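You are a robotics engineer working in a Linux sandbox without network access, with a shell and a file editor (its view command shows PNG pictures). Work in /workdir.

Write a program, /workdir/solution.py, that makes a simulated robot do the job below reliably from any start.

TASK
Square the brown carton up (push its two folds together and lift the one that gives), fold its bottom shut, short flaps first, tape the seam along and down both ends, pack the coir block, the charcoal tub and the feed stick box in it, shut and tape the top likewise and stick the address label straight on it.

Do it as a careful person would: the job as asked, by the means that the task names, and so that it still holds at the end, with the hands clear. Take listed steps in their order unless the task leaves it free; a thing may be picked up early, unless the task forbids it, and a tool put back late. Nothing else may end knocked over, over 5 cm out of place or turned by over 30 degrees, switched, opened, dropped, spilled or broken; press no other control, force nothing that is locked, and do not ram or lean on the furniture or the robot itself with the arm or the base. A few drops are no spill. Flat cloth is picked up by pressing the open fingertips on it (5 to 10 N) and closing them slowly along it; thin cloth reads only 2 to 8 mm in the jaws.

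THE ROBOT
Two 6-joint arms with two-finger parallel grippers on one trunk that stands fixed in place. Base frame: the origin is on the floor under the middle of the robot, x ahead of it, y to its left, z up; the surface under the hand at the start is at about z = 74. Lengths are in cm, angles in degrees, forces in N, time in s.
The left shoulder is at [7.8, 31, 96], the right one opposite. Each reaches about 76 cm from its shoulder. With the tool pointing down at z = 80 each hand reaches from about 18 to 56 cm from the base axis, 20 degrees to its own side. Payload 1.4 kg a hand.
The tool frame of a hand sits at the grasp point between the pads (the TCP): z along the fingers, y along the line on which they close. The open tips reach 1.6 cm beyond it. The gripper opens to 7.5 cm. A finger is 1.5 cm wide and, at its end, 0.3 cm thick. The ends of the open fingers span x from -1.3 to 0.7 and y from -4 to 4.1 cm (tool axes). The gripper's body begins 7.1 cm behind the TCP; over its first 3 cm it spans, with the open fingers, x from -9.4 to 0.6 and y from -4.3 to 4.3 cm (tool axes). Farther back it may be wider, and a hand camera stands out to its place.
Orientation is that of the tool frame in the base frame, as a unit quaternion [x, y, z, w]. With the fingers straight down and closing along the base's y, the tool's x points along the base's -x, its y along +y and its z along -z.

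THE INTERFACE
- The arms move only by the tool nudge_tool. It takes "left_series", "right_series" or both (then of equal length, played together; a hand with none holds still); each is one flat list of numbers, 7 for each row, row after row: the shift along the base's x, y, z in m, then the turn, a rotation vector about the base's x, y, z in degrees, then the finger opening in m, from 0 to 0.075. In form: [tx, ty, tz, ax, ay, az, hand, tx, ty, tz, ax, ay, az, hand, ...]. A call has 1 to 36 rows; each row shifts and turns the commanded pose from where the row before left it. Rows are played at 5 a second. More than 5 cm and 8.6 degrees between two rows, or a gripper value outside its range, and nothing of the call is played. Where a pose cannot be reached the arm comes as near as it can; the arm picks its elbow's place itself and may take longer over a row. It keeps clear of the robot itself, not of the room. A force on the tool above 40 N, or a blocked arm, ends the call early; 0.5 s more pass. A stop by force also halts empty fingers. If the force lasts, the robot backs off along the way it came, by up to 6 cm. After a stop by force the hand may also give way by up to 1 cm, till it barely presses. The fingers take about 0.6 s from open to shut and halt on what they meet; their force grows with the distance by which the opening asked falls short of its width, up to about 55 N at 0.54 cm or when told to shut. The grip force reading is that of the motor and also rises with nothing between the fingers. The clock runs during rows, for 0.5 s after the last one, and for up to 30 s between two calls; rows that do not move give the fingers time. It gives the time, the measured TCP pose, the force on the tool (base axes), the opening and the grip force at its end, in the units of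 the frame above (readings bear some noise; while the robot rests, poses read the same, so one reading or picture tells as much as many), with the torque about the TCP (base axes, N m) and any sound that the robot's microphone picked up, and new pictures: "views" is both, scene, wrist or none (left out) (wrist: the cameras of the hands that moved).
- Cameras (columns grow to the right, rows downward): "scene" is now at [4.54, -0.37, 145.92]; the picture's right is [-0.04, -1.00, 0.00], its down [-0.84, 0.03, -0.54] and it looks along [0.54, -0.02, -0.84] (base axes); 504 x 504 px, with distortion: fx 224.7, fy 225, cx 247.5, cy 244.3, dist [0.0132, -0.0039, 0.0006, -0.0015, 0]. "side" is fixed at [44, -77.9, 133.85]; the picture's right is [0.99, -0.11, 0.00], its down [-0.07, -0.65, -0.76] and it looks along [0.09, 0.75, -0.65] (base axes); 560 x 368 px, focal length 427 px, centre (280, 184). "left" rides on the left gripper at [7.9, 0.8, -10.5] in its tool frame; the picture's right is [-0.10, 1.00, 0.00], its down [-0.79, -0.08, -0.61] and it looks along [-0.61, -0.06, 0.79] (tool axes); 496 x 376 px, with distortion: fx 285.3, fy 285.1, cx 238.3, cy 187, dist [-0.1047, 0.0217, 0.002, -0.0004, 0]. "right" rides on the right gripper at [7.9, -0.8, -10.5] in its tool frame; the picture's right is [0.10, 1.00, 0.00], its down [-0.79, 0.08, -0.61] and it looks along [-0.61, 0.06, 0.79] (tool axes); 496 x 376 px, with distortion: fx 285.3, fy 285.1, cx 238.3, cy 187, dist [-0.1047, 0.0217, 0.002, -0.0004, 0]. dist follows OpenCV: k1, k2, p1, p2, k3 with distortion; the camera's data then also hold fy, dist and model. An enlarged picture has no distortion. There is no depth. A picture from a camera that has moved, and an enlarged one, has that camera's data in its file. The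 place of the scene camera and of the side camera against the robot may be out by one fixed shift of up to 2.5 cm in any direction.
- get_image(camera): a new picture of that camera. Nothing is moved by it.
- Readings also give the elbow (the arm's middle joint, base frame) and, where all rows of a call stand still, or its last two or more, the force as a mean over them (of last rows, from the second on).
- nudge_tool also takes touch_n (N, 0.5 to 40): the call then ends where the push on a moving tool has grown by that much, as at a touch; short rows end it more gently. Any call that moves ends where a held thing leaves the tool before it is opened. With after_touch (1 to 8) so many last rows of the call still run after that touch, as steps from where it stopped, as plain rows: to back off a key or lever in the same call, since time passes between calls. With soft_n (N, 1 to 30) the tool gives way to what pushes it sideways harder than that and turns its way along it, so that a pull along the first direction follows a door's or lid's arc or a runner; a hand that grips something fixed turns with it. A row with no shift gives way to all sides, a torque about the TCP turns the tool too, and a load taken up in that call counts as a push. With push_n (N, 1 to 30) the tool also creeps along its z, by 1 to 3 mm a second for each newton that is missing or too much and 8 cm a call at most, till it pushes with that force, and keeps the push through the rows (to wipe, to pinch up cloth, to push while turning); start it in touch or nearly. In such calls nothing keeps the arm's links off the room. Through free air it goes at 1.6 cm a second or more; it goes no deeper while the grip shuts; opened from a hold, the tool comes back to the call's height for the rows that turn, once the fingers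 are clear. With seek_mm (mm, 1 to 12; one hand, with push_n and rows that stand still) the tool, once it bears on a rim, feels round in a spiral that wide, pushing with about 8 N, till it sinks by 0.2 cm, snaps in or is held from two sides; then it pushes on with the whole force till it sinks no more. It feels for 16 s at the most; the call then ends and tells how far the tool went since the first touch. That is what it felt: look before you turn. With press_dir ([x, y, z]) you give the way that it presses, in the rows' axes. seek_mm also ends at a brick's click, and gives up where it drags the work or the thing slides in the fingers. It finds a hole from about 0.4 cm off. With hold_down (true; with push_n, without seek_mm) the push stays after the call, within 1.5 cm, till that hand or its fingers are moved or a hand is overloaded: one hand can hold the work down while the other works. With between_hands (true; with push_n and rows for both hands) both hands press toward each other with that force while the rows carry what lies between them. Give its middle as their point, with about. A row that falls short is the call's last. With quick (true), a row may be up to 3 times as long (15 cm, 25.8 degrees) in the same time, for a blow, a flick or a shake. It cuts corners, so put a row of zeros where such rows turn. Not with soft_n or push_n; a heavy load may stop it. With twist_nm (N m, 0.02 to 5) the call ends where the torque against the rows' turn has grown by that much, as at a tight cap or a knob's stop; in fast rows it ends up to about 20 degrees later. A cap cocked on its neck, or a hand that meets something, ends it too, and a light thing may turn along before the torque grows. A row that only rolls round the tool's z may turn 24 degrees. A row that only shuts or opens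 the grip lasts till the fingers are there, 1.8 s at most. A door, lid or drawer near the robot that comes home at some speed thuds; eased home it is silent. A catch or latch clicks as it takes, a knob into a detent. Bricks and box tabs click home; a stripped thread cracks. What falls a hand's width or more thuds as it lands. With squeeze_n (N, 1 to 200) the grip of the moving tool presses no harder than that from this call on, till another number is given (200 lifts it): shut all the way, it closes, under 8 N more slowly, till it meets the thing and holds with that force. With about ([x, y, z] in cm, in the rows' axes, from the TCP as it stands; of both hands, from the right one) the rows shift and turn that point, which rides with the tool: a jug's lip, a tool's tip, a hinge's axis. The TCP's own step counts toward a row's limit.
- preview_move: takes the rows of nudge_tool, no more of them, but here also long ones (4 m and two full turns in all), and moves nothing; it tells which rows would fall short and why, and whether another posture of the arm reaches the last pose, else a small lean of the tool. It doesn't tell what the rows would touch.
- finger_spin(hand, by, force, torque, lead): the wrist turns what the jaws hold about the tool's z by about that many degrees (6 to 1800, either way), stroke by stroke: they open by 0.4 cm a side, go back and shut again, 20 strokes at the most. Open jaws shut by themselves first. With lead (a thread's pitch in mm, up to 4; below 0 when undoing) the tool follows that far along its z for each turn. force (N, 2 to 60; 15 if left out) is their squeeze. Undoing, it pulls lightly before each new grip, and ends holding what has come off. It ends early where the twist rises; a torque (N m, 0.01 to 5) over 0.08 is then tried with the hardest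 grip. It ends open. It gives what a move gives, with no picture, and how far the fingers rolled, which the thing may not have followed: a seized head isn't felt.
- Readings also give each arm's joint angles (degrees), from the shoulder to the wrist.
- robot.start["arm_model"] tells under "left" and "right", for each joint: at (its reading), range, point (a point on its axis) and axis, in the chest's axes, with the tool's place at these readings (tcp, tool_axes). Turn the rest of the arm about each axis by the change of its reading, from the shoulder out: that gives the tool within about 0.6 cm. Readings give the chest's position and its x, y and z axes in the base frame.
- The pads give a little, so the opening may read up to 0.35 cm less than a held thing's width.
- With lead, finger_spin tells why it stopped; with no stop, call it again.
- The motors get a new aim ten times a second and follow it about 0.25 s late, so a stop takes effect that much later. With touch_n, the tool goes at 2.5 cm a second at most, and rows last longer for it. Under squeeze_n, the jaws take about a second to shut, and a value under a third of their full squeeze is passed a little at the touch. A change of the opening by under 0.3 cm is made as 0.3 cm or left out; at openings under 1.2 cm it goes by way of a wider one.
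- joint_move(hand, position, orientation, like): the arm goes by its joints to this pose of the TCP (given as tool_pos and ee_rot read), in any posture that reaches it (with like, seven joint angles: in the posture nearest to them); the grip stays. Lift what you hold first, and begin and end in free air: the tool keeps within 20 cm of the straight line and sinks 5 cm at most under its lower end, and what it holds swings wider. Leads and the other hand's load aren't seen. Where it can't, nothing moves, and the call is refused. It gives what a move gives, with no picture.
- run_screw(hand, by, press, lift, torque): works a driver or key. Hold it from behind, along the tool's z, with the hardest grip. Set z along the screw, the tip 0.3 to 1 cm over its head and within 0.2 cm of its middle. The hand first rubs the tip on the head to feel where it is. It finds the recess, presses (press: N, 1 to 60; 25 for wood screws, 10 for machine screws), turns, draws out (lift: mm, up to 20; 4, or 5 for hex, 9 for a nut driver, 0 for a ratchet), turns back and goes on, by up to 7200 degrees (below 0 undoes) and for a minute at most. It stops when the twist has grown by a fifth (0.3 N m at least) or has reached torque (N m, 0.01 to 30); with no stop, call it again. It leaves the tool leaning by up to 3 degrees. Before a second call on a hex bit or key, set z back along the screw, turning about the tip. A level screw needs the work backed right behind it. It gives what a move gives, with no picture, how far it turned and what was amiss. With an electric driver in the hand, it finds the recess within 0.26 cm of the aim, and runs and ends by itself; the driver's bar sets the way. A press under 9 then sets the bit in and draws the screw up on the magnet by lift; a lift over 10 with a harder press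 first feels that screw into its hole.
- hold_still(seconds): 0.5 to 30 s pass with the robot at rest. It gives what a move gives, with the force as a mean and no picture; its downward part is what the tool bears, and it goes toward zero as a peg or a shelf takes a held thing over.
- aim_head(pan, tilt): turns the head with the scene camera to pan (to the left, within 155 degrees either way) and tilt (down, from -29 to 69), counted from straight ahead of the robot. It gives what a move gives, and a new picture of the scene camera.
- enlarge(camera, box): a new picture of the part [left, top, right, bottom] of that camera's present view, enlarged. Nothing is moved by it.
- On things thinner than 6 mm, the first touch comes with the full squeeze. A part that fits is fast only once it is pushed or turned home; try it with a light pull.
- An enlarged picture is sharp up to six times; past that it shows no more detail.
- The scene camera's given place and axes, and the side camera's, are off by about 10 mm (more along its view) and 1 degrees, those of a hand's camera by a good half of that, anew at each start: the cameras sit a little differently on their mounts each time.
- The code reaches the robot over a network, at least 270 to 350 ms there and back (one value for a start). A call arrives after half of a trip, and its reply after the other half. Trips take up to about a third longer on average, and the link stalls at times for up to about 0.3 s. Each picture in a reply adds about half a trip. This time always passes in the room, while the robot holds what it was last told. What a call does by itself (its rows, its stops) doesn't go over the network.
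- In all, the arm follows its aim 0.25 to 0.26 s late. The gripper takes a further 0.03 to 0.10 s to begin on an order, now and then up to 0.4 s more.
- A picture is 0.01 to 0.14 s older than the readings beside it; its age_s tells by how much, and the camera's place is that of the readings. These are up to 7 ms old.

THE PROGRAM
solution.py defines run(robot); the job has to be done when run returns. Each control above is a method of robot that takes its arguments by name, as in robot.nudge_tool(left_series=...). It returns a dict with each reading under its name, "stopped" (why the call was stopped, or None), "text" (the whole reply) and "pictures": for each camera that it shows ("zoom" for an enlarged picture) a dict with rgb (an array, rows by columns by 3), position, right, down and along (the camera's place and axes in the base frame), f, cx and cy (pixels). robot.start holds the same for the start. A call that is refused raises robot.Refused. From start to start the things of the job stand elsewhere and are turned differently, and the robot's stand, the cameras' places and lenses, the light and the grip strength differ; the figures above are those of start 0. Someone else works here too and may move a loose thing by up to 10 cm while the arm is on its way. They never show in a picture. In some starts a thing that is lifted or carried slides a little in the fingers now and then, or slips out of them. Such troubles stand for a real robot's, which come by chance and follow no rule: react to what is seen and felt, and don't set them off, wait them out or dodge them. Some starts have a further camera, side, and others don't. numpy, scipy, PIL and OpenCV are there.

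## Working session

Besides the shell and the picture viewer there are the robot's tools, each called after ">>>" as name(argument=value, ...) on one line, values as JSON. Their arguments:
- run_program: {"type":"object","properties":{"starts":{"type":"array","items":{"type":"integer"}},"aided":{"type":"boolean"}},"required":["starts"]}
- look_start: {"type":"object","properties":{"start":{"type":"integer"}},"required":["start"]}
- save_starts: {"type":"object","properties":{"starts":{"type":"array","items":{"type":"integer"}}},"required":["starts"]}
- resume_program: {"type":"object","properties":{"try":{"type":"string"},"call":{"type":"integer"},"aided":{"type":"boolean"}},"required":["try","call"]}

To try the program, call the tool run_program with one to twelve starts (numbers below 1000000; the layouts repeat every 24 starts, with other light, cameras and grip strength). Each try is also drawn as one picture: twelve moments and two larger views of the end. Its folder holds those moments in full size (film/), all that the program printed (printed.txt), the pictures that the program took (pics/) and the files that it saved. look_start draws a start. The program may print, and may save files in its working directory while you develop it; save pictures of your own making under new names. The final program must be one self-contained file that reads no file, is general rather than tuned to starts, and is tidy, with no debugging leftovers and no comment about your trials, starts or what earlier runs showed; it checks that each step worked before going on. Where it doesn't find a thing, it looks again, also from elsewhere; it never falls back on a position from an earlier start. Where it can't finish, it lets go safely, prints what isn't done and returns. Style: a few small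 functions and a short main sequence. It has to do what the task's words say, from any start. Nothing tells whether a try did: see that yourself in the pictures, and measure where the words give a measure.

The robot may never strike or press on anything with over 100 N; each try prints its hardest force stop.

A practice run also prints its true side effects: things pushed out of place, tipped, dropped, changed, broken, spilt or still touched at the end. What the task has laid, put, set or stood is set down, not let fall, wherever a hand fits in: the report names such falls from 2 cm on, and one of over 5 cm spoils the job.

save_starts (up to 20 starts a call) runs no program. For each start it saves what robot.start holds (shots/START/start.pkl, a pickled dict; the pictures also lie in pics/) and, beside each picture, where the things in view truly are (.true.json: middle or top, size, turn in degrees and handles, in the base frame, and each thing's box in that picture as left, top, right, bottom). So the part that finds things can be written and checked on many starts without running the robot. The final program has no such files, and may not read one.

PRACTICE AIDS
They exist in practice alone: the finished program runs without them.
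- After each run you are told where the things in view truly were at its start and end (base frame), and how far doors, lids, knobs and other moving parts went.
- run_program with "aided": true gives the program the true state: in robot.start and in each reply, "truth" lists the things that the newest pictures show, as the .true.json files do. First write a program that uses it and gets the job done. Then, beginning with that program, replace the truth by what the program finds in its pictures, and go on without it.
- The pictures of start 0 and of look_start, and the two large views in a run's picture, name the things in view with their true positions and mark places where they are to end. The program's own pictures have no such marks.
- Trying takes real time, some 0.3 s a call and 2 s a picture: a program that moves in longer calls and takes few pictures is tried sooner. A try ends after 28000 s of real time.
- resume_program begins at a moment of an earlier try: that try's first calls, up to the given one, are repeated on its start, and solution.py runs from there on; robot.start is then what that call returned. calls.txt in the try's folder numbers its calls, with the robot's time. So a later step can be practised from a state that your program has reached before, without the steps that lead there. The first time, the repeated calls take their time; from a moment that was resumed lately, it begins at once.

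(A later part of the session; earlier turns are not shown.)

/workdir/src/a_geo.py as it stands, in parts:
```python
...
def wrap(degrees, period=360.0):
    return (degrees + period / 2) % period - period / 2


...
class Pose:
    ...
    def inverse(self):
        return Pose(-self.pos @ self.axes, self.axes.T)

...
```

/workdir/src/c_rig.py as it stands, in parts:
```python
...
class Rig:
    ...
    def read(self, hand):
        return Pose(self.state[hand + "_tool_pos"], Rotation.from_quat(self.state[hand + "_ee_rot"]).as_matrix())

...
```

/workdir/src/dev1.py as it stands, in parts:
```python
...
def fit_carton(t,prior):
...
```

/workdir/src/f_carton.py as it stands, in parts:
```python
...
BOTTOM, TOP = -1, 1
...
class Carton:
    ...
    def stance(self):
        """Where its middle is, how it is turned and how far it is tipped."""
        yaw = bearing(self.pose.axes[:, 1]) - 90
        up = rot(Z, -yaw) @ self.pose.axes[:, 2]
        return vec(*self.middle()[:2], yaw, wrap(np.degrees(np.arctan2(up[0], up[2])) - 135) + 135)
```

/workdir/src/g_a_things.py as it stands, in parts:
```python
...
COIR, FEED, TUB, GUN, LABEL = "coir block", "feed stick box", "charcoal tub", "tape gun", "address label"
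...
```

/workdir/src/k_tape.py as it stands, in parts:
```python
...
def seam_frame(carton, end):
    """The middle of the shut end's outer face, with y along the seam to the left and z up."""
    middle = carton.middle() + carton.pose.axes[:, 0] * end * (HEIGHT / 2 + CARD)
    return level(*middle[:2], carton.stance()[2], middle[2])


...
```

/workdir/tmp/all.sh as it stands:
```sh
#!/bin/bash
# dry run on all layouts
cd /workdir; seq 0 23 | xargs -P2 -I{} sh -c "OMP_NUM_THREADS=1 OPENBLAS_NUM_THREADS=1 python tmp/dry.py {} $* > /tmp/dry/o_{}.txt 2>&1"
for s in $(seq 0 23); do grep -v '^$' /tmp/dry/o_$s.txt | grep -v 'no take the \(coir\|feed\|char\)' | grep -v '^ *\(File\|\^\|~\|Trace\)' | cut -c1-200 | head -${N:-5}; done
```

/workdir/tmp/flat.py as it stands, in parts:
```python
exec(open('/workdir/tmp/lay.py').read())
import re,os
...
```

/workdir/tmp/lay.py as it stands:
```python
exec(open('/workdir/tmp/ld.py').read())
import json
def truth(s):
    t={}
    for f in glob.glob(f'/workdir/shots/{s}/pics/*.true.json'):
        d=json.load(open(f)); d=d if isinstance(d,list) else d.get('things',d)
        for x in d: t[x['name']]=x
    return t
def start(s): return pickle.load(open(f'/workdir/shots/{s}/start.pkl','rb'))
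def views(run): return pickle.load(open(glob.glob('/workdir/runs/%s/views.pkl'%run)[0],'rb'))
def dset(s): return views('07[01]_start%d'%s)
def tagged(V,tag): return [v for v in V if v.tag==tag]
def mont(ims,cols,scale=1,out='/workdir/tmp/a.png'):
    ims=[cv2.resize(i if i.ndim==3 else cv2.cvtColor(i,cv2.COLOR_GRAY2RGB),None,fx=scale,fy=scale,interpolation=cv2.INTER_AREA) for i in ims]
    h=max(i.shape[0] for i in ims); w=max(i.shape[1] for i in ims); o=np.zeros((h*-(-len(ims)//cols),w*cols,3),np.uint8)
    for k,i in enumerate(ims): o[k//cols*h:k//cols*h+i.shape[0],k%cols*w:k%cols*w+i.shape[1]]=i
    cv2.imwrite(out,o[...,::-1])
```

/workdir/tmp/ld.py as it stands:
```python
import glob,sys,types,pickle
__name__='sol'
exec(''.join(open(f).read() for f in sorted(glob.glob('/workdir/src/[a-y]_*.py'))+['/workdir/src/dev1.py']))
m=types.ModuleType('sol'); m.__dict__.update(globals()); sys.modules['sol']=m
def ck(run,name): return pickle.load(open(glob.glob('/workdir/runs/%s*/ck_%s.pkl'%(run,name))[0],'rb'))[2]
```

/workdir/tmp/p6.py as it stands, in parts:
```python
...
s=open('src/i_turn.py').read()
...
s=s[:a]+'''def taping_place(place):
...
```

```bash
cd /workdir && cat tmp/mk.sh; tmp/mk.sh 0-16; (N=2 timeout 570 tmp/all.sh +noise > /tmp/all.out 2>&1 &) ; sed -n 1,30p src/a_geo.py; cat src/k_tape.py
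```

```text
#!/bin/bash
# builds the mock's own copy, then the wanted build
cd /workdir; ./m 0-16; cp solution.py /tmp/dry/solution.py; ./m "${@:-0-16}"
import copy
from collections import namedtuple
from contextlib import suppress
from itertools import chain, product, repeat

import cv2
import numpy as np
from scipy.ndimage import binary_fill_holes, map_coordinates
from scipy.optimize import least_squares
from scipy.spatial.transform import Rotation

X, Y, Z = np.eye(3)
SIDE = {"left": 1.0, "right": -1.0}
TABLE = 74.0
OPEN, SHUT = 7.5, 0.0


class Failed(Exception):
    """A step did not work and could not be put right."""


class NoWay(Failed):
    """No pose of the hand leaves room enough for what is to be done."""


# ---------------------------------------------------------------- geometry

def vec(*values):
    return np.array(values, float)



# ---------------------------------------------------------------- the tape gun

GUN_WEIGHT, GUN_MIDDLE = 4.5, vec(2.5, 0, 2.7)
GUN_BALLS = np.array([(*(ROLL + 2.9 * heading(a)), 2.9) for a in range(0, 360, 45)]
                     + [(x, -1.7, 3, 1.6) for x in (-14, -11.5, -9, -6.5, -4)]
                     + [(14.2, -5.1, z, 1.25) for z in (1.2, 3, 4.6)] + [(12.5, -3, z, 0.8) for z in (0.8, 3, 5)])


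def gun_grip(tilt, along, side, lean=0):
    """The tool pose on the gun's handle; side is 1 with the hand's camera towards the roll, else -1."""
    return Pose((along, -1.7, 2.6), rot(X, lean) @ tool_axes(vec(sin(tilt), 0, -cos(tilt)), X * side))


TAPING_GRIP = gun_grip(10, -4.8, 1)


def grip_rooms(job, gun, grip):
    """The margins of the open right hand beside the gun's roll, on the lying gun and above it."""
    boxes = job.space.boxes([GUN])
    yield Boxes(KINDS[GUN].boxes[:4]).gaps(carried(grip, hand_balls(5))).min() - 1
    yield job.space.room("right", gun @ grip, boxes, 5) + 1
    yield job.space.room("right", gun @ grip + Z * 8, boxes, 5)


def take_gun(job, grip):
    pick_up(job, "right", GUN, job.places[GUN], grip, GUN_BALLS, 2.2, 5, 200)


def leave_gun(job, place):
    rig, pose = job.rig, place @ job.held["right"][1]
    job.space.travel("right", pose + Z * 4, speed=3)
    rig.feel("right", [pose + Z * 0.2], 0.7, 14)
    rig.set_grip("right", 5)
    job.release("right")
    job.put(GUN, place)
    rig.move({"right": pose + Z * 8}, speed=2)
    job.park("right")
    locate(job, GUN, radius=20)


def move_gun(job, places):
    """Carries the gun to the first of these places that can be reached."""
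    locate(job, GUN)
    grips = [grip for grip in product(range(-10, 31, 10), (-5, -6.5, -8), (-1, 1), (0, -14, 14, -24, 24))
             if min(grip_rooms(job, job.places[GUN], gun_grip(*grip))) > 0.2]
    rooms = lambda o: chain(grip_rooms(job, places[o[0]], gun_grip(*o[1:4])), grip_rooms(job, job.places[GUN], gun_grip(*o[1:])))
    place, *grip = job.space.best([(place, *grip) for place in range(len(places)) for grip in grips], rooms, "move the tape gun",
                                  lambda o: o[0] / len(places) + abs(o[1] - 10) / 60 - (o[2] + 5) / 6 + abs(o[4]) / 15, enough=1.5)
    take_gun(job, gun_grip(*grip))
    job.hold("right", GUN, gun_grip(*grip[:3]), GUN_BALLS)
    leave_gun(job, places[place])


def lay_gun_ready(job):
    """Lays the gun aside, turned so that the hand can take it the way round that taping needs."""
    if GUN in job.turned and min(grip_rooms(job, job.places[GUN], TAPING_GRIP)) > 0.5:
        return
    roll, things = job.homes[GUN] @ ROLL, job.space.boxes([GUN, "table"])
    gap = lambda place: things.gaps(carried(place, GUN_BALLS)).min()
    places = [placed(vec(x, y, roll[2]), rot(Z, yaw), ROLL) for x, y, yaw in product(
        np.arange(job.edge + 8, roll[0] + 1, 2), range(-62, -47, 2), (35, 42, 50, 60))]
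    places = [place for place in places if gap(place) > 1.5 and min(grip_rooms(job, place, TAPING_GRIP)) > 1.2]
    move_gun(job, sorted(places, key=lambda place: norm(place @ ROLL - (41, -59, 77)) - min(gap(place), 8))[:40])
    job.turned.add(GUN)


def put_gun_back(job):
    for attempt in range(4):
        off, turn = job.places[GUN].gap(job.homes[GUN])
        if off < 3 and turn < 20:
            return
        try:
            move_gun(job, [job.homes[GUN] @ Pose(shift, rot(Z, yaw)) for yaw in (0, 12, -12) for shift in (0 * X, -1.5 * X, Y - X)])
        except NoWay:
            lay_gun_ready(job)
    raise Failed("the tape gun is not back in its place")


# ---------------------------------------------------------------- taping

def seam_frame(carton, end):
    """The middle of the shut end's outer face, with y along the seam to the left and z up."""
    middle = carton.middle() + carton.pose.axes[:, 0] * end * (HEIGHT / 2 + CARD)
    return level(*middle[:2], carton.stance()[2], middle[2])


def gun_pose(seam, along, height, lean):
    """The tool pose that puts the roller there, the handle leaning ahead of it."""
    down, ahead = seam.axes @ vec(0, -sin(lean), -cos(lean)), seam.axes @ vec(0, cos(lean), -sin(lean))
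    return placed(seam @ vec(0, along, height), np.column_stack([down, -ahead, cross(ahead, down)]), ROLLER) @ TAPING_GRIP


class Strip:
    """A strip of tape being laid; `aim` is the seam as the hand has to follow it to keep the roller on it."""

    def __init__(self, job, seam):
        self.job, self.rig, self.seam, self.aim = job, job.rig, seam, seam

    def poses(self, points):
        """What to aim at for each point (along, height, lean, push along, push up) of the roller's way."""
        held, press = TAPING_GRIP.inverse(), self.job.press
        return [press("right", press("right", gun_pose(self.aim, *point[:3]), Z * GUN_WEIGHT, held @ GUN_MIDDLE),
                      self.aim.axes @ vec(0, *point[3:]), held @ ROLLER) for point in points]

    def roll(self, *points, speed=0.8):
        """Leads the roller through these points and gives what was heard."""
        self.rig.move({"right": self.poses(points)}, speed=speed, rest=2)
        return self.rig.state["text"]

    def roller(self):
        return self.aim.inverse() @ (self.rig.pose("right") @ (TAPING_GRIP.inverse() @ ROLLER))

    def centre(self):
        """Steers by what the head sees: the seam's dark line, and the edge between the roller's black end and its tape."""
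        middle, across = vec(0, self.roller()[1], max(self.roller()[2], 1.2)), np.arange(-7, 4, 0.05)
        view = self.rig.zoom(around_point(self.seam @ middle, 7))
        tint = tints(cv2.GaussianBlur(view.rgb, (0, 0), 1)) - view.grey
        cuts = lambda points: [sample(tint[..., k], view.pixels(self.seam @ (np.array(points)[:, None] + across[:, None] * X)))
                               for k in (0, 2)]
        facing = unit((self.seam.inverse() @ view.camera.pos - middle) * (0, 1, 1))
        red, bright = np.mean(cuts([middle + 1.2 * rot(X, turn) @ facing for turn in range(-30, 31, 15)]), axis=1)
        edge = max(range(36, 162), key=lambda k: (red + bright)[k + 4] - (red + bright)[k - 4])
        if red[edge + 7] - red[edge - 7] > 0.2 and min(bright[edge - 34], bright[edge + 7]) - bright[edge - 7] > 0.4:
            self.aim -= self.seam.axes[:, 0] * np.clip(across[edge] + 2.6, -2, 2)
        red, bright = cuts([Y * along for along in np.clip(middle[1] + np.arange(1.5, 6.1, 0.5), -10.5, 10.5)])
        beside = lambda values: np.minimum(np.roll(values, 8, 1), np.roll(values, -8, 1))
        dip = np.median((beside(bright) - bright) * (beside(red) > 0.1), axis=0) * (abs(across) < 3)
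        if dip.max() > 0.7:
            self.aim, self.seam = (frame + frame.axes[:, 0] * across[dip.argmax()] for frame in (self.aim, self.seam))

    def up_first_wall(self):
        """Rolls up the first wall till the roller is felt to slip over the edge."""
        self.roll((-15, 2.5, -25, 0, 0), speed=2)
        self.centre()
        self.roll((-15, -4.8, -25, 0, 0), speed=2)
        start = self.roll((-14, -4.8, -25, 0, 0), (-12.5, -4.8, -25, 5, 0), speed=0.5)
        if " rip" not in start + self.roll((self.roller()[1], -3.2, -25, 4.2, 0)):
            raise Failed("the tape did not stick on the first wall")
        wall, sounds = self.roller()[1], ""
        for height in np.arange(-2.5, 4, 0.7):
            sounds += self.roll((wall, height, -25, 4.2, 0))
            if self.roller()[1] > wall + 1:
                self.aim += self.seam.axes @ vec(0.5, 0, height - 0.5)
                return sounds + self.roll((wall + 1, 1.2, -25, 1, -7))
        raise Failed("the tape gun did not get over the first edge")

    def along_top(self, *points):
        sounds = ""
        for along, lean, push in points:
            self.centre()
            sounds += self.roll((along, 1.2, lean, 1, -push))
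        return sounds

    def over_last_edge(self):
        """Rolls on till the roller is felt to spring off the edge, and a little way down the last wall."""
        self.centre()
        top = min(1.2, self.roller()[2] + 0.2)
        lead = lambda along: self.roller() @ vec(0, 1, -1) - along
        sounds, before = self.roll((8.5, top, 45, 1, -6)), lead(8.5)
        for along in np.arange(9.2, 12.8, 0.7):
            sounds += self.roll((along, top, 45, 1, -6))
            if lead(along) > before + 1.3:
                break
        self.wall = along + 0.8
        return sounds + self.roll((self.wall, -1.7, 53, -1, 0))

    def down_last_wall(self):
        """Rolls half way down the wall and tells whether the tape was heard to unroll there."""
        sounds = self.roll((self.wall, -2, 53, -4.5, 0), (self.wall, -3.7, 53, -4.5, 0))
        whole = "snap" not in sounds
        return (sounds + self.roll((self.wall, -5.3, 53, -4.5, 0))).count(" rip") > 1 and whole

    def cut(self):
        """Tilts the gun till its blade meets the wall, and draws it off."""
        for lean in (35, 25, 15):
            if "snap" in self.roll((self.wall, -5.3, lean, -4.5, 0)):
                break
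        self.roll((self.wall + 2.5, -5.3, lean, 0, 0))


def bear_down(job, pose, asked, force):
    """The left fingertips press down at about this pose, and harder until they feel the force."""
    for attempt in range(6):
        job.rig.move({"left": job.press("left", pose, -Z * asked)}, speed=0.6, rest=3)
        missing = force - job.rig.force("left")[2]
        if missing < 3:
            return
        if attempt and missing > force - 6:
            break
        asked += min(0.9 * missing, 12)
    raise Failed("the left hand found no hold on the carton")


def hold_flaps(job, seam, end):
    """The open left hand presses both long flaps shut ahead of the gun."""
    space, shut = job.space, job.around(job.carton.changed(flaps={(wall, end): 90 for wall in LONG}))
    gun = space.balls("right", gun_pose(seam, 0, 1.2, 0))

    turns = tips_first(rot(X, -lean) @ tool_axes(-Z, Y * side) for lean in range(10, 70, 5) for side in (1, -1))
    pose = lambda axes, height: touching(seam @ vec(0, 8.5, height), seam.axes @ axes, Z, OPEN)

    def rooms(axes):
        yield space.room("left", pose(axes, 0), shut, OPEN, gun, (pose(axes, 0) @ TIP, 6))
        yield space.room("left", pose(axes, 6.5), space.boxes(), OPEN)
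    choice = space.best(turns, rooms, "hold the flaps", lambda axes: 2.3 * abs(axes[1, 2] + sin(35)))
    space.travel("left", pose(choice, 6.5), width=OPEN)
    met = 4.5 if min(job.carton.flaps[wall, end] for wall in LONG) < 55 else 0.3
    job.rig.move({"left": [job.press("left", pose(choice, height), -Z * 22 * max(0, 1 - height / met))
                           for height in (5, 4, 3, 2, 1, 0.3)]}, speed=0.6)
    bear_down(job, pose(choice, 0), 22, 20)
    job.expect(job.carton.changed(flaps={(wall, end): 90 for wall in LONG}))
    return pose(choice, 0)


def hold_carton(job, strip):
    """The left fingertips press on the far flap, clear of the gun's way over the last edge."""
    space, boxes, seam = job.space, job.space.boxes(), strip.seam
    way = [(0, 1.2, 0, 1, -10), (4, 1.2, 20, 1, -10), (8.5, 1.2, 45, 1, -6), (12.5, 1.2, 46, 1, -6),
           (13.3, -1.5, 54, -1, 0), (13.3, -5.5, 54, -4.5, 0)]
    gun = np.vstack([space.balls("right", gun_pose(seam, *point[:3])) for point in way])
    turns = [axes for axes in tips_first(tool_turns(72, 12)) if axes[:, 2] @ seam.axes[:, 0] < 0.1]
    pose = lambda o: touching(seam @ vec(5.6, o[1], 0), o[0], Z)

    def rooms(o):
        yield space.room("left", pose(o), boxes, SHUT, gun, (pose(o) @ TIP, 6))
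        yield 0 if job.rig.in_the_way(job.press("left", pose(o), -Z * 28), strip.poses(way)) else 9
    choice = space.best(product(turns, (2, 7)), rooms, "hold the carton", lambda o: 2 + 2 * o[0][2, 2], enough=1.5)
    space.travel("left", pose(choice) + Z * 2.5, width=SHUT)
    bear_down(job, pose(choice), 16, 23)
    return pose(choice)


def lift_off(job, pose):
    job.rig.move({"left": [pose, pose + Z * 3]}, speed=1)


def tape_shows(job, seam):
    """Whether the tape's red shows all along the seam, and whether it does down the left wall."""
    top = np.array([(0, along, 0) for along in np.arange(-10, 10.1, 1.25)])
    tail = np.array([(0, LENGTH / 2 + CARD, -depth) for depth in np.arange(1.5, 4.1, 0.5)])
    view = job.rig.zoom(around_point(seam.pos, 15))
    red = lambda points: sample(tints(cv2.GaussianBlur(view.rgb, (0, 0), 1.5))[..., 0], view.pixels(seam @ points))
    redder = lambda line: np.minimum(red(line - X), red(line + X)) - (red(line - 5 * X) + red(line + 5 * X)) / 2
    return redder(top).min() > 0.04, redder(tail).mean() > 0.022


def tape_seam(job, end):
    shift_to(job, taping_place(job.place), 2.2, 3.5)
    locate(job, GUN)
    lay_gun_ready(job)
    take_gun(job, TAPING_GRIP)
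    seam = seam_frame(job.carton, end)
    job.space.travel("right", gun_pose(seam, -16, -5, -22))
    confirm_carton(job)
    held = hold_flaps(job, seam, end)
    see_carton(job, shut=end)
    strip = Strip(job, seam_frame(job.carton, end))
    sounds = strip.up_first_wall() + strip.along_top((-8, -12, 10), (-4, 0, 10), (0, 0, 10))
    lift_off(job, held)
    held = hold_carton(job, strip)
    sounds += strip.along_top((4, 20, 10)) + strip.over_last_edge()
    tail_heard = strip.down_last_wall()
    strip.cut()
    lift_off(job, held)
    job.park("left")
    leave_gun(job, job.places[GUN])
    see_carton(job)
    top_seen, tail_seen = tape_shows(job, seam_frame(job.carton, end))
    if "snap" in sounds or not top_seen or not (tail_seen or tail_heard):
        raise Failed("the tape has a gap")
    job.taped.add(end)
    job.seen = job.carton.changed(flaps={(wall, end): 90 for wall in LONG + SHORT})
    job.expect(job.seen)
```

```bash
cd /workdir && cat > tmp/ends.py <<'EOF'
exec(open('/workdir/tmp/lay.py').read())
import os
ims=[]
for d in sorted(glob.glob('/workdir/runs/%s_start*'%sys.argv[1])):
    V=pickle.load(open(d+'/views.pkl','rb'))
    E=[v for v in V if v.tag.startswith('end')]
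    if not E: continue
    last=[v for v in V if v.source=='scene'][-1]
    row=[cv2.resize(last.rgb,(300,300),interpolation=cv2.INTER_AREA)]+[cv2.resize(v.rgb,(300,228),interpolation=cv2.INTER_AREA) for v in E[:2]]
    while len(row)<3: row.append(np.zeros((228,300,3),np.uint8))
    cv2.putText(row[0],d.split('start')[1],(5,20),0,0.7,(255,255,0),2)
    ims+=row
a=int(sys.argv[2]) if len(sys.argv)>2 else 0
mont(ims[a*3:a*3+30],6,0.85)
EOF
python tmp/ends.py 088; cat src/m_label.py; ls runs/088_start67/film
```

```text
# ---------------------------------------------------------------- the address label
# The label's frame has x along it, away from the end that sticks out of the feeder.

PEELED = "peeled label"
DROOP = np.array([(4.5 * k - 3, y, -0.7 * k * k, 1) for k in (0, 1, 2) for y in (-3, 3)])


def label_grip(pitch, side, skew):
    """The tool pose that pinches the label's near end by its faces."""
    return placed(X * (1.5 - LABEL_HALF[0]), rot(Z, skew) @ tool_axes(vec(cos(pitch), 0, -sin(pitch)), Y * side), Z * TIP[2])


def label_place(job):
    """Where the poster shows the label: along the middle of one long flap."""
    return seam_frame(job.carton, TOP) @ level(3.2, 0, -90, 0)


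def way_down(place, grip):
    """The hand's poses that let the label's drooping end down on the top first, then the rest."""
    return [place @ (grip + vec(ahead, 0, height)) for ahead, height in ((1.5, 8), (1.5, 5.3), (0.7, 4), (0, 2.5), (-0.3, 0.9))]


def take_label(job):
    """The left hand draws the label off its feeder."""
    locate(job, LABEL)
    rig, space, boxes = job.rig, job.space, job.space.boxes()
    pose = lambda o: job.places[LABEL] @ label_grip(o[0], *o[2:])
    away = lambda o: pose(o) - job.places[LABEL].axes[:, 0] * 10 + Z * 6

    def rooms(o):
        yield space.room("left", pose(o), boxes, 3, touch=(pose(o) @ TIP, 5))
        yield min(space.room("left", at, boxes, 3) for at in (drawn_back(pose(o), 5.5), away(o)))
        for at in way_down(label_place(job), label_grip(*o[1:])):
            yield space.room("left", at, boxes, 1.2, touch=(at @ TIP, 5))
    choice = space.best(product(range(0, 46, 5), (20, 24, 28), (1, -1), range(-30, 31, 10)), rooms, "take the label",
                        lambda o: (abs(o[0] - 10) + o[1] - 20 + abs(o[3])) / 30, 1.5)
    space.travel("left", drawn_back(pose(choice), 5.5), width=3, rest=2)
    confirm(job, rig.zoom(around_point(job.places[LABEL].pos, 12)), LABEL)
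    rig.move({"left": [drawn_back(pose(choice), 4), pose(choice)]}, speed=1, rest=2)
    rig.set_grip("left", SHUT)
    rig.move({"left": away(choice)}, speed=0.6, rest=1)
    job.hold("left", PEELED, label_grip(*choice[1:]), DROOP)


def label_is_seen(job):
    place = label_place(job)
    view = job.rig.zoom(around_point(place.pos, 14))
    sight = Sight(view, job.hidden(view, place.pos, False))
    pixels = view.pixels(place @ [(x, y, 0) for x in np.arange(-4, 4.1, 0.5) for y in np.arange(-2.5, 2.6, 0.5)])
    return np.median(sample(np.maximum(sight.evidence["card"], sight.evidence["rust"]), pixels)) < 0


def fingertip_on_label(job, spots, other=None):
    """A function that gives the right hand's pose on a spot of the label, turned so that it has room on all of these."""
    space, boxes, place = job.space, job.space.boxes(), label_place(job)
    pose = lambda spot, axes: touching(place @ vec(*spot, 0), axes, Z)
    rooms = lambda axes: (space.room("right", pose(spot, axes), boxes, SHUT, other, (pose(spot, axes) @ TIP, 6)) for spot in spots)
    axes = space.best(tool_turns(36, 12), rooms, "press the label on", lambda axes: 4 + 4 * axes[2, 2])
    space.travel("right", pose(spots[0], axes) + Z * 2, width=SHUT)
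    lower = Z * (job.rig.touch("right", -Z, 3.5).pos - pose(spots[0], axes).pos)[2]
    return lambda spot, force, height=0: job.press("right", pose(spot, axes) + lower + Z * height, -Z * force)


def lay_label(job):
    """Lays the label on the top; the right fingertips hold it while the left ones slip out."""
    rig, place = job.rig, label_place(job)
    if "left" not in job.held and not label_is_seen(job):
        take_label(job)
    if "left" in job.held:
        way = way_down(place, job.held["left"][1])
        job.space.travel("left", way[0], speed=3, rest=2)
        confirm_carton(job)
        job.release("left")
        rig.move({"left": way[1:]}, speed=0.6, rest=1)
        fingertip = fingertip_on_label(job, [(2, 0)], job.space.other("right"))
        rig.move({"right": fingertip((2, 0), 9)}, speed=0.6, rest=1)
        rig.set_grip("left", 1.2)
        rig.move({"left": [way[-1] + place.axes @ vec(-5, 0, 2), way[-1] + place.axes @ vec(-9, 0, 4.5)]}, speed=0.6)
        rig.move({"right": fingertip((2, 0), 0, 3)}, speed=1)
    see_carton(job)
    if not label_is_seen(job):
        raise Failed("the label is not on the carton")


def press_label(job):
    """Dabs the label down all over; wiping would drag the carton."""
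    spots = list(product((0, -2.4, -4.8, 2.4, 4.8), (0, -2.9, 2.9)))
    fingertip = fingertip_on_label(job, spots)
    dabs = [fingertip(spot, *state) for spot in spots for state in ((0, 1.8), (9, 0), (9, 0), (0, 1.8))]
    job.rig.move({"right": [fingertip(spots[0], 0, 1.8)] + dabs + [dabs[-1] + Z * 2]}, speed=1.2)
    job.park()
    if not label_is_seen(job):
        raise Failed("the label is not on the carton")
00_0s.png
01_44s.png
02_109s.png
03_176s.png
04_292s.png
05_416s.png
06_666s.png
07_934s.png
08_1165s.png
09_1367s.png
10_1686s.png
11_1949s.png
```

View /workdir/tmp/a.png

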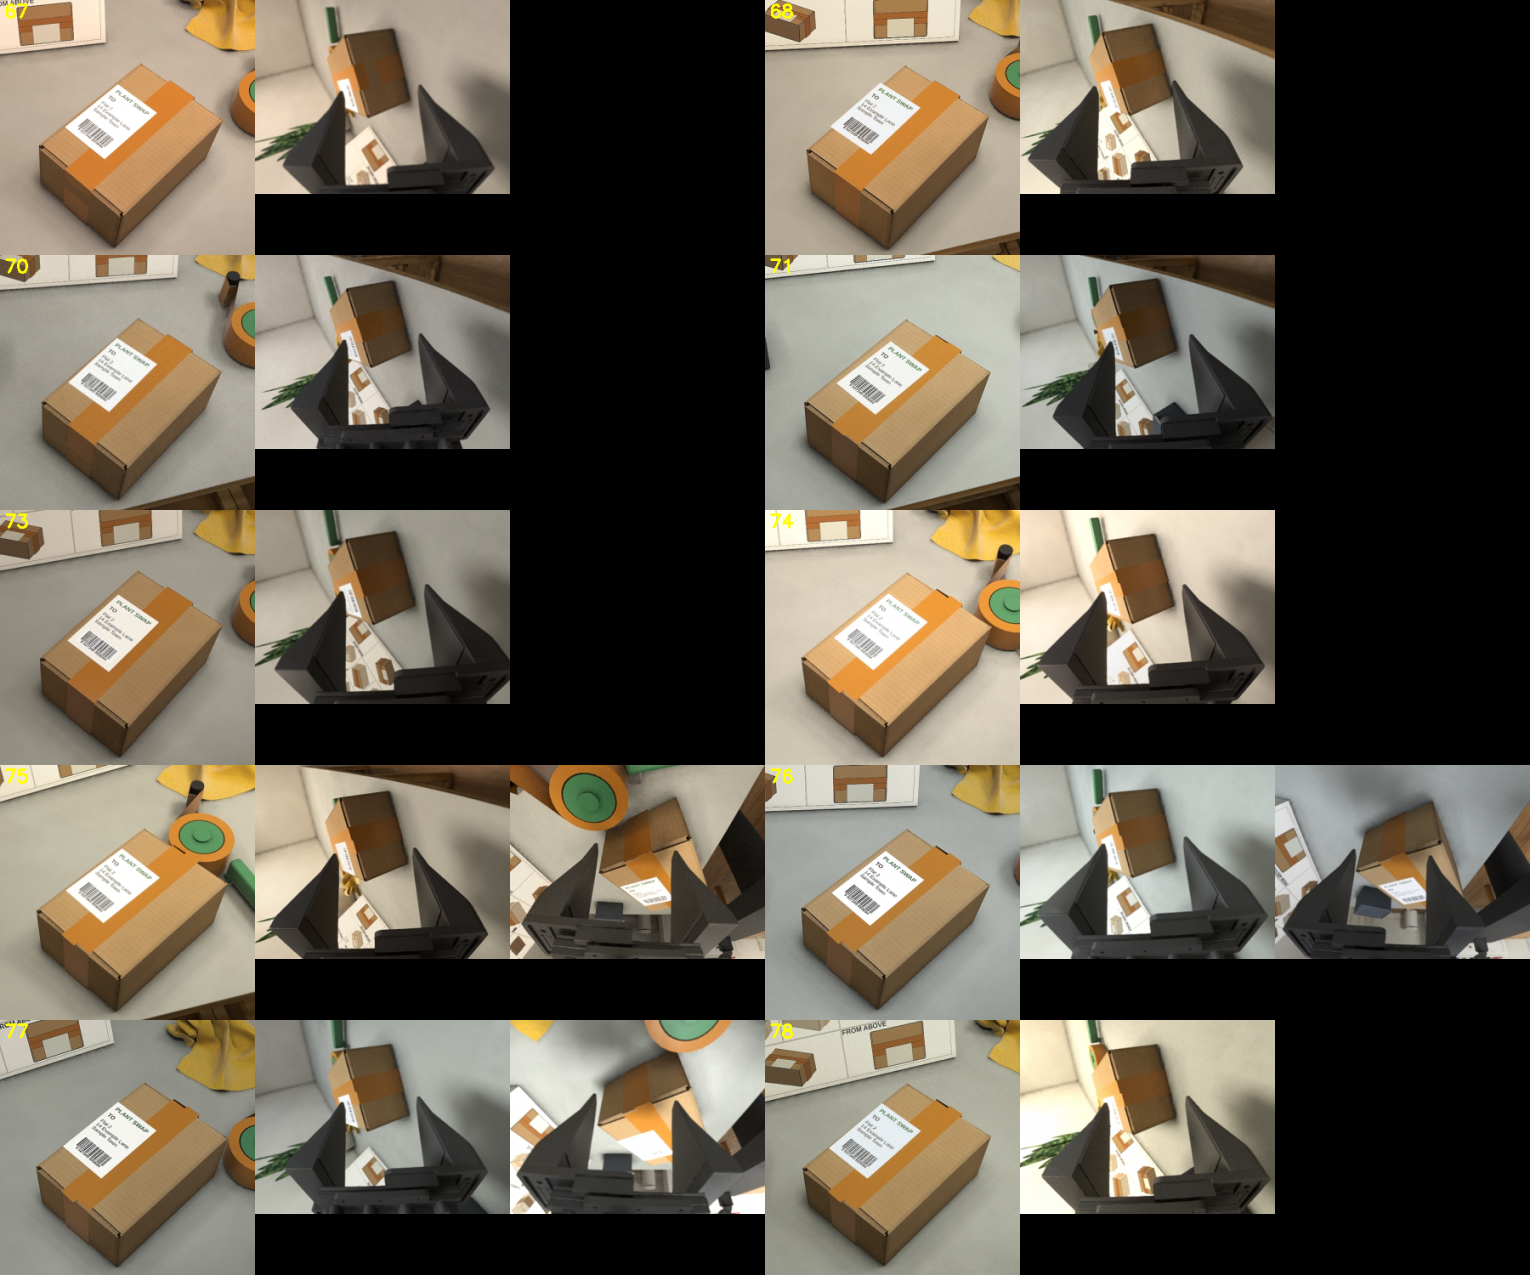

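```bash
cd /workdir && cat > tmp/lab.py <<'EOF'
exec(open('/workdir/tmp/lay.py').read())
import os
for d in sorted(sum([glob.glob('/workdir/runs/%s_start*'%a) for a in sys.argv[1:]],[])):
    if not os.path.exists(d+'/views.pkl'): continue
    V=pickle.load(open(d+'/views.pkl','rb'))
    W=[v for v in V if v.tag.startswith('16') and v.source=='scene']
    if not W: continue
    v=W[-1]; c=fit_carton(v.truth,v.prior); s=seam_frame(c,TOP); L=v.truth[LABEL]
    print(os.path.basename(d),'err %.1f'%c.err,'label',(s.inverse()@np.array(L['centre'])).round(1),'yaw %.1f'%wrap(L['yaw']-c.stance()[2],180),'carton est-true',(v.prior.stance()-c.stance()).round(1), {k:L[k] for k in L if k not in('name','centre','yaw','box','size')})
EOF
python tmp/lab.py 082 084 086 088; cat /tmp/all.out | grep -v "DRY: load"
```

```text
082_start1 err 0.1 label [ 2.7 -0.4 -0.1] yaw -0.4 carton est-true [-0.1  0.1 -0.8 -0.1] {'tilt': 0, 'foot_top_z': [84.5, 84.5]}
082_start2 err 0.1 label [ 3.1 -0.  -0.1] yaw 2.1 carton est-true [-0.4 -0.1  0.2 -0. ] {'tilt': 0, 'foot_top_z': [84.4, 84.5]}
082_start4 err 0.1 label [ 3.6  0.  -0.1] yaw 0.0 carton est-true [-0.1 -0.2  0.  -0.1] {'tilt': 0, 'foot_top_z': [84.5, 84.5]}
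082_start5 err 0.1 label [ 3.5  0.7 -0.1] yaw 0.9 carton est-true [-0.   0.3  0.3 -0.1] {'tilt': 0, 'foot_top_z': [84.5, 84.5]}
084_start11 err 0.1 label [ 3.8  0.8 -0.1] yaw 0.8 carton est-true [ 0.  -0.2  0.1 -0.1] {'tilt': 0, 'foot_top_z': [84.4, 84.5]}
084_start12 err 9.0 label [ 3.8  0.3 -0.2] yaw -1.1 carton est-true [0. 0. 0. 0.] {'tilt': 0, 'foot_top_z': [84.4, 84.5]}
084_start13 err 0.1 label [ 3.5  0.5 -0.1] yaw 0.8 carton est-true [-0.1 -0.3 -0.5 -0. ] {'tilt': 0, 'foot_top_z': [84.5, 84.5]}
084_start15 err 0.1 label [ 3.4  0.3 -0.1] yaw -0.3 carton est-true [ 0.  -0.1  0.   0. ] {'tilt': 0, 'foot_top_z': [84.5, 84.5]}
084_start17 err 0.0 label [ 3.4  0.9 -0.1] yaw 0.3 carton est-true [-0.4 -0.3  0.2  0.1] {'tilt': 0, 'foot_top_z': [84.5, 84.5]}
084_start18 err 0.1 label [ 3.2  0.7 -0.1] yaw 1.1 carton est-true [-0.2 -0.   0.7 -0. ] {'tilt': 0, 'foot_top_z': [84.5, 84.5]}
084_start9 err 0.1 label [ 3.1  1.  -0.1] yaw 0.0 carton est-true [-0.2  0.1 -0.2 -0.1] {'tilt': 0, 'foot_top_z': [84.4, 84.5]}
086_start31 err 0.1 label [ 4.   0.2 -0.1] yaw 3.4 carton est-true [ 0.  -0.   0.4 -0.1] {'tilt': 0, 'foot_top_z': [84.4, 84.5]}
088_start67 err 0.1 label [ 3.6  0.6 -0.1] yaw 0.3 carton est-true [-0.  -0.2 -0.4 -0.1] {'tilt': 0, 'foot_top_z': [84.5, 84.5]}
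088_start68 err 0.0 label [ 4.3  0.2 -0.1] yaw 1.0 carton est-true [ 0.4 -0.3  0.1  0.1] {'tilt': 0, 'foot_top_z': [84.4, 84.5]}
088_start70 err 0.1 label [ 3.6  0.3 -0.1] yaw 1.3 carton est-true [-0.2 -0.1  0.5 -0.2] {'tilt': 0, 'foot_top_z': [84.4, 84.5]}
088_start71 err 0.1 label [ 2.8  0.3 -0.1] yaw -2.1 carton est-true [ 0.  -0.1 -0.2 -0.1] {'tilt': 0, 'foot_top_z': [84.4, 84.5]}
088_start73 err 0.0 label [ 3.1  0.6 -0.1] yaw 0.2 carton est-true [-0.1  0.1  0.1 -0.1] {'tilt': 0, 'foot_top_z': [84.4, 84.5]}
088_start74 err 0.0 label [ 3.1  0.3 -0.1] yaw 0.7 carton est-true [-0.1 -0.1  0.3 -0. ] {'tilt': 0, 'foot_top_z': [84.4, 84.5]}
088_start75 err 0.1 label [ 3.5  0.6 -0.1] yaw -0.4 carton est-true [ 0.2  0.   0.2 -0.1] {'tilt': 0, 'foot_top_z': [84.4, 84.5]}
088_start76 err 0.1 label [ 3.   0.9 -0.1] yaw 1.1 carton est-true [-0.3 -0.1 -0.4 -0.1] {'tilt': 0, 'foot_top_z': [84.4, 84.5]}
088_start77 err 0.1 label [ 3.9  0.8 -0.1] yaw 1.2 carton est-true [0.  0.2 0.1 0.1] {'tilt': 0, 'foot_top_z': [84.4, 84.5]}
088_start78 err 9.0 label [ 3.8  1.2 -0.2] yaw 0.9 carton est-true [ 0.  -0.1  0.   0. ] {'tilt': 0, 'foot_top_z': [84.4, 84.5]}
 0 step 2 FAILED TypeError("unsupported operand type(s) for @: 'int' and 'Pose'") troubles 0 real 1
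    if _ONCE: globals()[step.__name__](job,*args)
 1 step 2 FAILED TypeError("unsupported operand type(s) for @: 'int' and 'Pose'") troubles 0 real 3
    if _ONCE: globals()[step.__name__](job,*args)
 2 step 2 FAILED TypeError("unsupported operand type(s) for @: 'int' and 'Pose'") troubles 0 real 5
    if _ONCE: globals()[step.__name__](job,*args)
 3 step 2 FAILED TypeError("unsupported operand type(s) for @: 'int' and 'Pose'") troubles 0 real 1
    if _ONCE: globals()[step.__name__](job,*args)
 4 step 2 FAILED TypeError("unsupported operand type(s) for @: 'int' and 'Pose'") troubles 0 real 1
    if _ONCE: globals()[step.__name__](job,*args)
 5 step 2 FAILED TypeError("unsupported operand type(s) for @: 'int' and 'Pose'") troubles 0 real 2
    if _ONCE: globals()[step.__name__](job,*args)
 6 step 2 FAILED TypeError("unsupported operand type(s) for @: 'int' and 'Pose'") troubles 0 real 3
    if _ONCE: globals()[step.__name__](job,*args)
 7 step 2 FAILED TypeError("unsupported operand type(s) for @: 'int' and 'Pose'") troubles 0 real 3
    if _ONCE: globals()[step.__name__](job,*args)
 8 step 2 FAILED TypeError("unsupported operand type(s) for @: 'int' and 'Pose'") troubles 0 real 3
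    if _ONCE: globals()[step.__name__](job,*args)
 9 step 2 FAILED TypeError("unsupported operand type(s) for @: 'int' and 'Pose'") troubles 0 real 3
    if _ONCE: globals()[step.__name__](job,*args)
10 step 2 FAILED TypeError("unsupported operand type(s) for @: 'int' and 'Pose'") troubles 0 real 3
    if _ONCE: globals()[step.__name__](job,*args)
11 step 2 FAILED TypeError("unsupported operand type(s) for @: 'int' and 'Pose'") troubles 0 real 4
    if _ONCE: globals()[step.__name__](job,*args)
12 step 2 FAILED TypeError("unsupported operand type(s) for @: 'int' and 'Pose'") troubles 0 real 1
    if _ONCE: globals()[step.__name__](job,*args)
13 step 2 FAILED TypeError("unsupported operand type(s) for @: 'int' and 'Pose'") troubles 0 real 4
    if _ONCE: globals()[step.__name__](job,*args)
14 step 2 FAILED TypeError("unsupported operand type(s) for @: 'int' and 'Pose'") troubles 0 real 2
    if _ONCE: globals()[step.__name__](job,*args)
15 step 2 FAILED TypeError("unsupported operand type(s) for @: 'int' and 'Pose'") troubles 0 real 3
    if _ONCE: globals()[step.__name__](job,*args)
16 step 2 FAILED TypeError("unsupported operand type(s) for @: 'int' and 'Pose'") troubles 0 real 2
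    if _ONCE: globals()[step.__name__](job,*args)
17 step 2 FAILED TypeError("unsupported operand type(s) for @: 'int' and 'Pose'") troubles 0 real 3
    if _ONCE: globals()[step.__name__](job,*args)
18 step 2 FAILED TypeError("unsupported operand type(s) for @: 'int' and 'Pose'") troubles 0 real 2
    if _ONCE: globals()[step.__name__](job,*args)
19 step 2 FAILED TypeError("unsupported operand type(s) for @: 'int' and 'Pose'") troubles 0 real 4
    if _ONCE: globals()[step.__name__](job,*args)
20 step 2 FAILED TypeError("unsupported operand type(s) for @: 'int' and 'Pose'") troubles 0 real 2
    if _ONCE: globals()[step.__name__](job,*args)
21 step 2 FAILED TypeError("unsupported operand type(s) for @: 'int' and 'Pose'") troubles 0 real 2
    if _ONCE: globals()[step.__name__](job,*args)
22 step 2 FAILED TypeError("unsupported operand type(s) for @: 'int' and 'Pose'") troubles 0 real 5
    if _ONCE: globals()[step.__name__](job,*args)
23 step 2 FAILED TypeError("unsupported operand type(s) for @: 'int' and 'Pose'") troubles 0 real 4
    if _ONCE: globals()[step.__name__](job,*args)
```

```bash
cd /workdir && cat tmp/dry.py | head -90; cat m; cat tmp/all.sh
```

```text
"""dry.py START [+v]: dry run of solution.py on a kinematic mock (no contacts; perception = expectation)"""
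import sys,os,pickle,copy,glob,json,numpy as np
S=int(sys.argv[1]); os.makedirs('/tmp/dry/%d'%S,exist_ok=True); os.chdir('/tmp/dry/%d'%S)
g={'__name__':'sol'}; exec(compile(open('/tmp/dry/solution.py').read(),'solution.py','exec'),g); globals().update({k:v for k,v in g.items() if k[0]!='_'})
g['DRY']=True; g['_ONCE']=True
for x in sys.argv[2:]:
    if x[0]!='+':
        a,b=map(int,x.split('-')); g['_FIRST'],g['_LAST']=a,b
        if a: g['_RESUME']='ck_%d.pkl'%(a-1)
def _rp(s):
    L=sys._getframe(1).f_locals
    return vec(0,3*(L.get('height',-9)>0),-3*(L.get('along',0)>11.5))
Strip.roller=_rp; Strip.centre=lambda s:0
LAY=pickle.load(open('/workdir/tmp/layouts.pkl','rb'))[S]
def get_to_know(job):
    job.rig.move(PARK,speed=4); job.edge=LAY['edge']; job.expect(Carton(level(*LAY['flat'])))
    job.space.things['poster']=[(level(*LAY['poster'])@Pose(axes=rot(Y,15))@Pose((10,0,12)),vec(10,30,18))]
    for n in KINDS: job.put(n,level(*LAY[n],KINDS[n].z))
    if '+cal' in sys.argv:
      for h in SIDE:
        P=looking_poses(job.space,h,job.carton.pose@FLAT_MIDDLE,7); log('poses',len(P))
        for p in P: job.space.travel(h,p)
        job.park(h)
    job.homes=dict(job.places)
def see_carton(job,shut=None):
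    if shut is None: job.park()
    f=sys._getframe(1).f_code.co_name
    if '+noise' in sys.argv and f in('turn_to','shift_to') and job.carton.angle>60:
        st=job.carton.stance(); k=1 if f=='turn_to' else .4
        job.expect(job.carton.moved(*(st+k*RNG.uniform((-1,-.7,-2.5,0),(1,.7,4.5,0)))))
    if '+bent' in sys.argv and f=='turn_to' and job.carton.stance()[3]>260:
        job.expect(job.carton.changed(flaps={((LONG+SHORT)[S%4],TOP):20}))
RNG=np.random.default_rng(S+sum(int(a[5:]) for a in sys.argv if a.startswith('+seed')))
def touch(rig,hand,d,dist): rig.move({hand:rig.aim(hand)+d*(dist-1.5)}); return rig.pose(hand)
_sg=Rig.set_grip
def set_grip(rig,hand,w,**k):
    f=sys._getframe(1); r=_sg(rig,hand,w,**k)
    if w==0 and f.f_code.co_name=='pick_up': r=rig.robot.fix[hand]=rig.state[hand+'_gripper_width']=f.f_locals['thickness']
    elif w==0 and f.f_code.co_name=='pinch': r=.26
    elif w>0: rig.robot.fix[hand]=0
    return r
Rig.look=Rig.zoom=lambda *a:0
_way=Space.way
def way(s,hand,goal,width=None):
    w=_way(s,hand,goal,width)
    if len(s.loads[hand]):
        x=min(p.pos[0] for p in w)-LAY['edge']
        if x<4 and x<min(w[0].pos[0],w[-1].pos[0])-LAY['edge']-1: log('   DRY: load',len(s.loads[hand]),'edge%+.0f'%x,'from',w[0].pos.round(0),'to',goal.pos.round(0))
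    return w
Space.way=way
Rig.touch=touch; Rig.set_grip=set_grip
g.update(get_to_know=get_to_know,see_carton=see_carton,confirm_carton=lambda job:0,see_flat=lambda job:0,confirm_flat=lambda job:0,
  locate=lambda *a,**k:0,confirm=lambda *a:Pose(),steepness=lambda v:60)
if 'dry_hooks' in g: g['dry_hooks'](g)
class Refused(Exception): pass
class Mock:
    Refused=Refused
    def __init__(s):
        g['_reg']()
        if g['_RESUME']: n,s.s0,job=pickle.load(open(g['_RESUME'],'rb')); st=job.rig.state
        else: st=s.s0=pickle.load(open('/workdir/shots/%s/start.pkl'%S,'rb'))
        st=dict(st,truth=[]); s.start=dict(st); s.st=dict(st); s.fix={h:0 for h in SIDE}
        s.p={h:(job.rig.sent[h] if g['_RESUME'] else Pose(st[h+'_tool_pos'],Rotation.from_quat(st[h+'_ee_rot']).as_matrix())) for h in SIDE}
    def out(s,**k):
        for h,p in s.p.items(): s.st[h+'_tool_pos']=list(p.pos); s.st[h+'_ee_rot']=list(Rotation.from_matrix(p.axes).as_quat())
        s.st.update(stopped=None,text=' rip'); return dict(s.st,**k)
    def nudge_tool(s,**k):
        text=''
        for h in SIDE:
            if h+'_series' in k:
                R=np.reshape(k[h+'_series'],(-1,7)); assert 1<=len(R)<=36
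                for r in R:
                    assert norm(r[:3])<=.05 and norm(r[3:6])<=8.6,('row too long',r)
                    s.p[h]=Pose(s.p[h].pos+r[:3]*100,from_rotvec(r[3:6])@s.p[h].axes); q,m=joints_for(h,s.p[h])
                    if m<-2.5 and not text: text='!'; log('   DRY: limit',caller(('move','_play','feel','_dbg','call','travel','nudge_tool','clamp','roll_along')),h,q.round(0),round(m))
                s.st[h+'_gripper_width']=R[-1,6]*100 or s.fix[h]; s.st['t']+=len(R)*.2/(1+('left_series' in k and 'right_series' in k))
        return s.out()
    def __getattr__(s,n): return lambda **k: s.out()
mock=Mock(); g['_Count'].fix=mock.fix
print('%2d'%S,end=' '); g['run'](mock)
print('\n'.join(l for l in LOG if '+v' in sys.argv or 'DRY' in l or l.startswith(('   no','Trace'))))
#!/usr/bin/env python3
"""m FIRST-LAST [RUN] [+once] : builds solution.py = src/[a-y]_*.py + dev1 + tmp/e.py + harness; with RUN resumes from its ck_(FIRST-1)"""
import sys,glob,os,pickle,pickletools
os.chdir('/workdir'); fl=[x for x in sys.argv[1:] if x[0]=='+']; a=[x for x in sys.argv[1:] if x[0]!='+']
src=''.join(open(f).read() for f in sorted(glob.glob('src/[a-y]_*.py'))+['src/dev1.py','tmp/e.py'])
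res=None; first,last=map(int,a[0].split('-'))
if len(a)>1:
    runs=[r for r in sorted(glob.glob('/workdir/runs/'+(a[1] if '_' in a[1] else a[1]+'*'))) if os.path.exists(r+'/ck_%d.pkl'%(first-1))]
    res=runs[-1]+'/ck_%d.pkl'%(first-1)
    n=next(arg for op,arg,_ in pickletools.genops(open(res,'rb')) if op.name.startswith('BININT'))
    print('resume',os.path.basename(runs[-1]),'call',n)
open('solution.py','w').write(src+'\n_FIRST,_LAST=%d,%d\n_RESUME=%r\n_ONCE=%r\n'%(first,last,res,'+once' in fl)+open('src/harness.py').read())
compile(open('solution.py').read(),'solution.py','exec')
#!/bin/bash
# dry run on all layouts
cd /workdir; seq 0 23 | xargs -P2 -I{} sh -c "OMP_NUM_THREADS=1 OPENBLAS_NUM_THREADS=1 python tmp/dry.py {} $* > /tmp/dry/o_{}.txt 2>&1"
for s in $(seq 0 23); do grep -v '^$' /tmp/dry/o_$s.txt | grep -v 'no take the \(coir\|feed\|char\)' | grep -v '^ *\(File\|\^\|~\|Trace\)' | cut -c1-200 | head -${N:-5}; done
```

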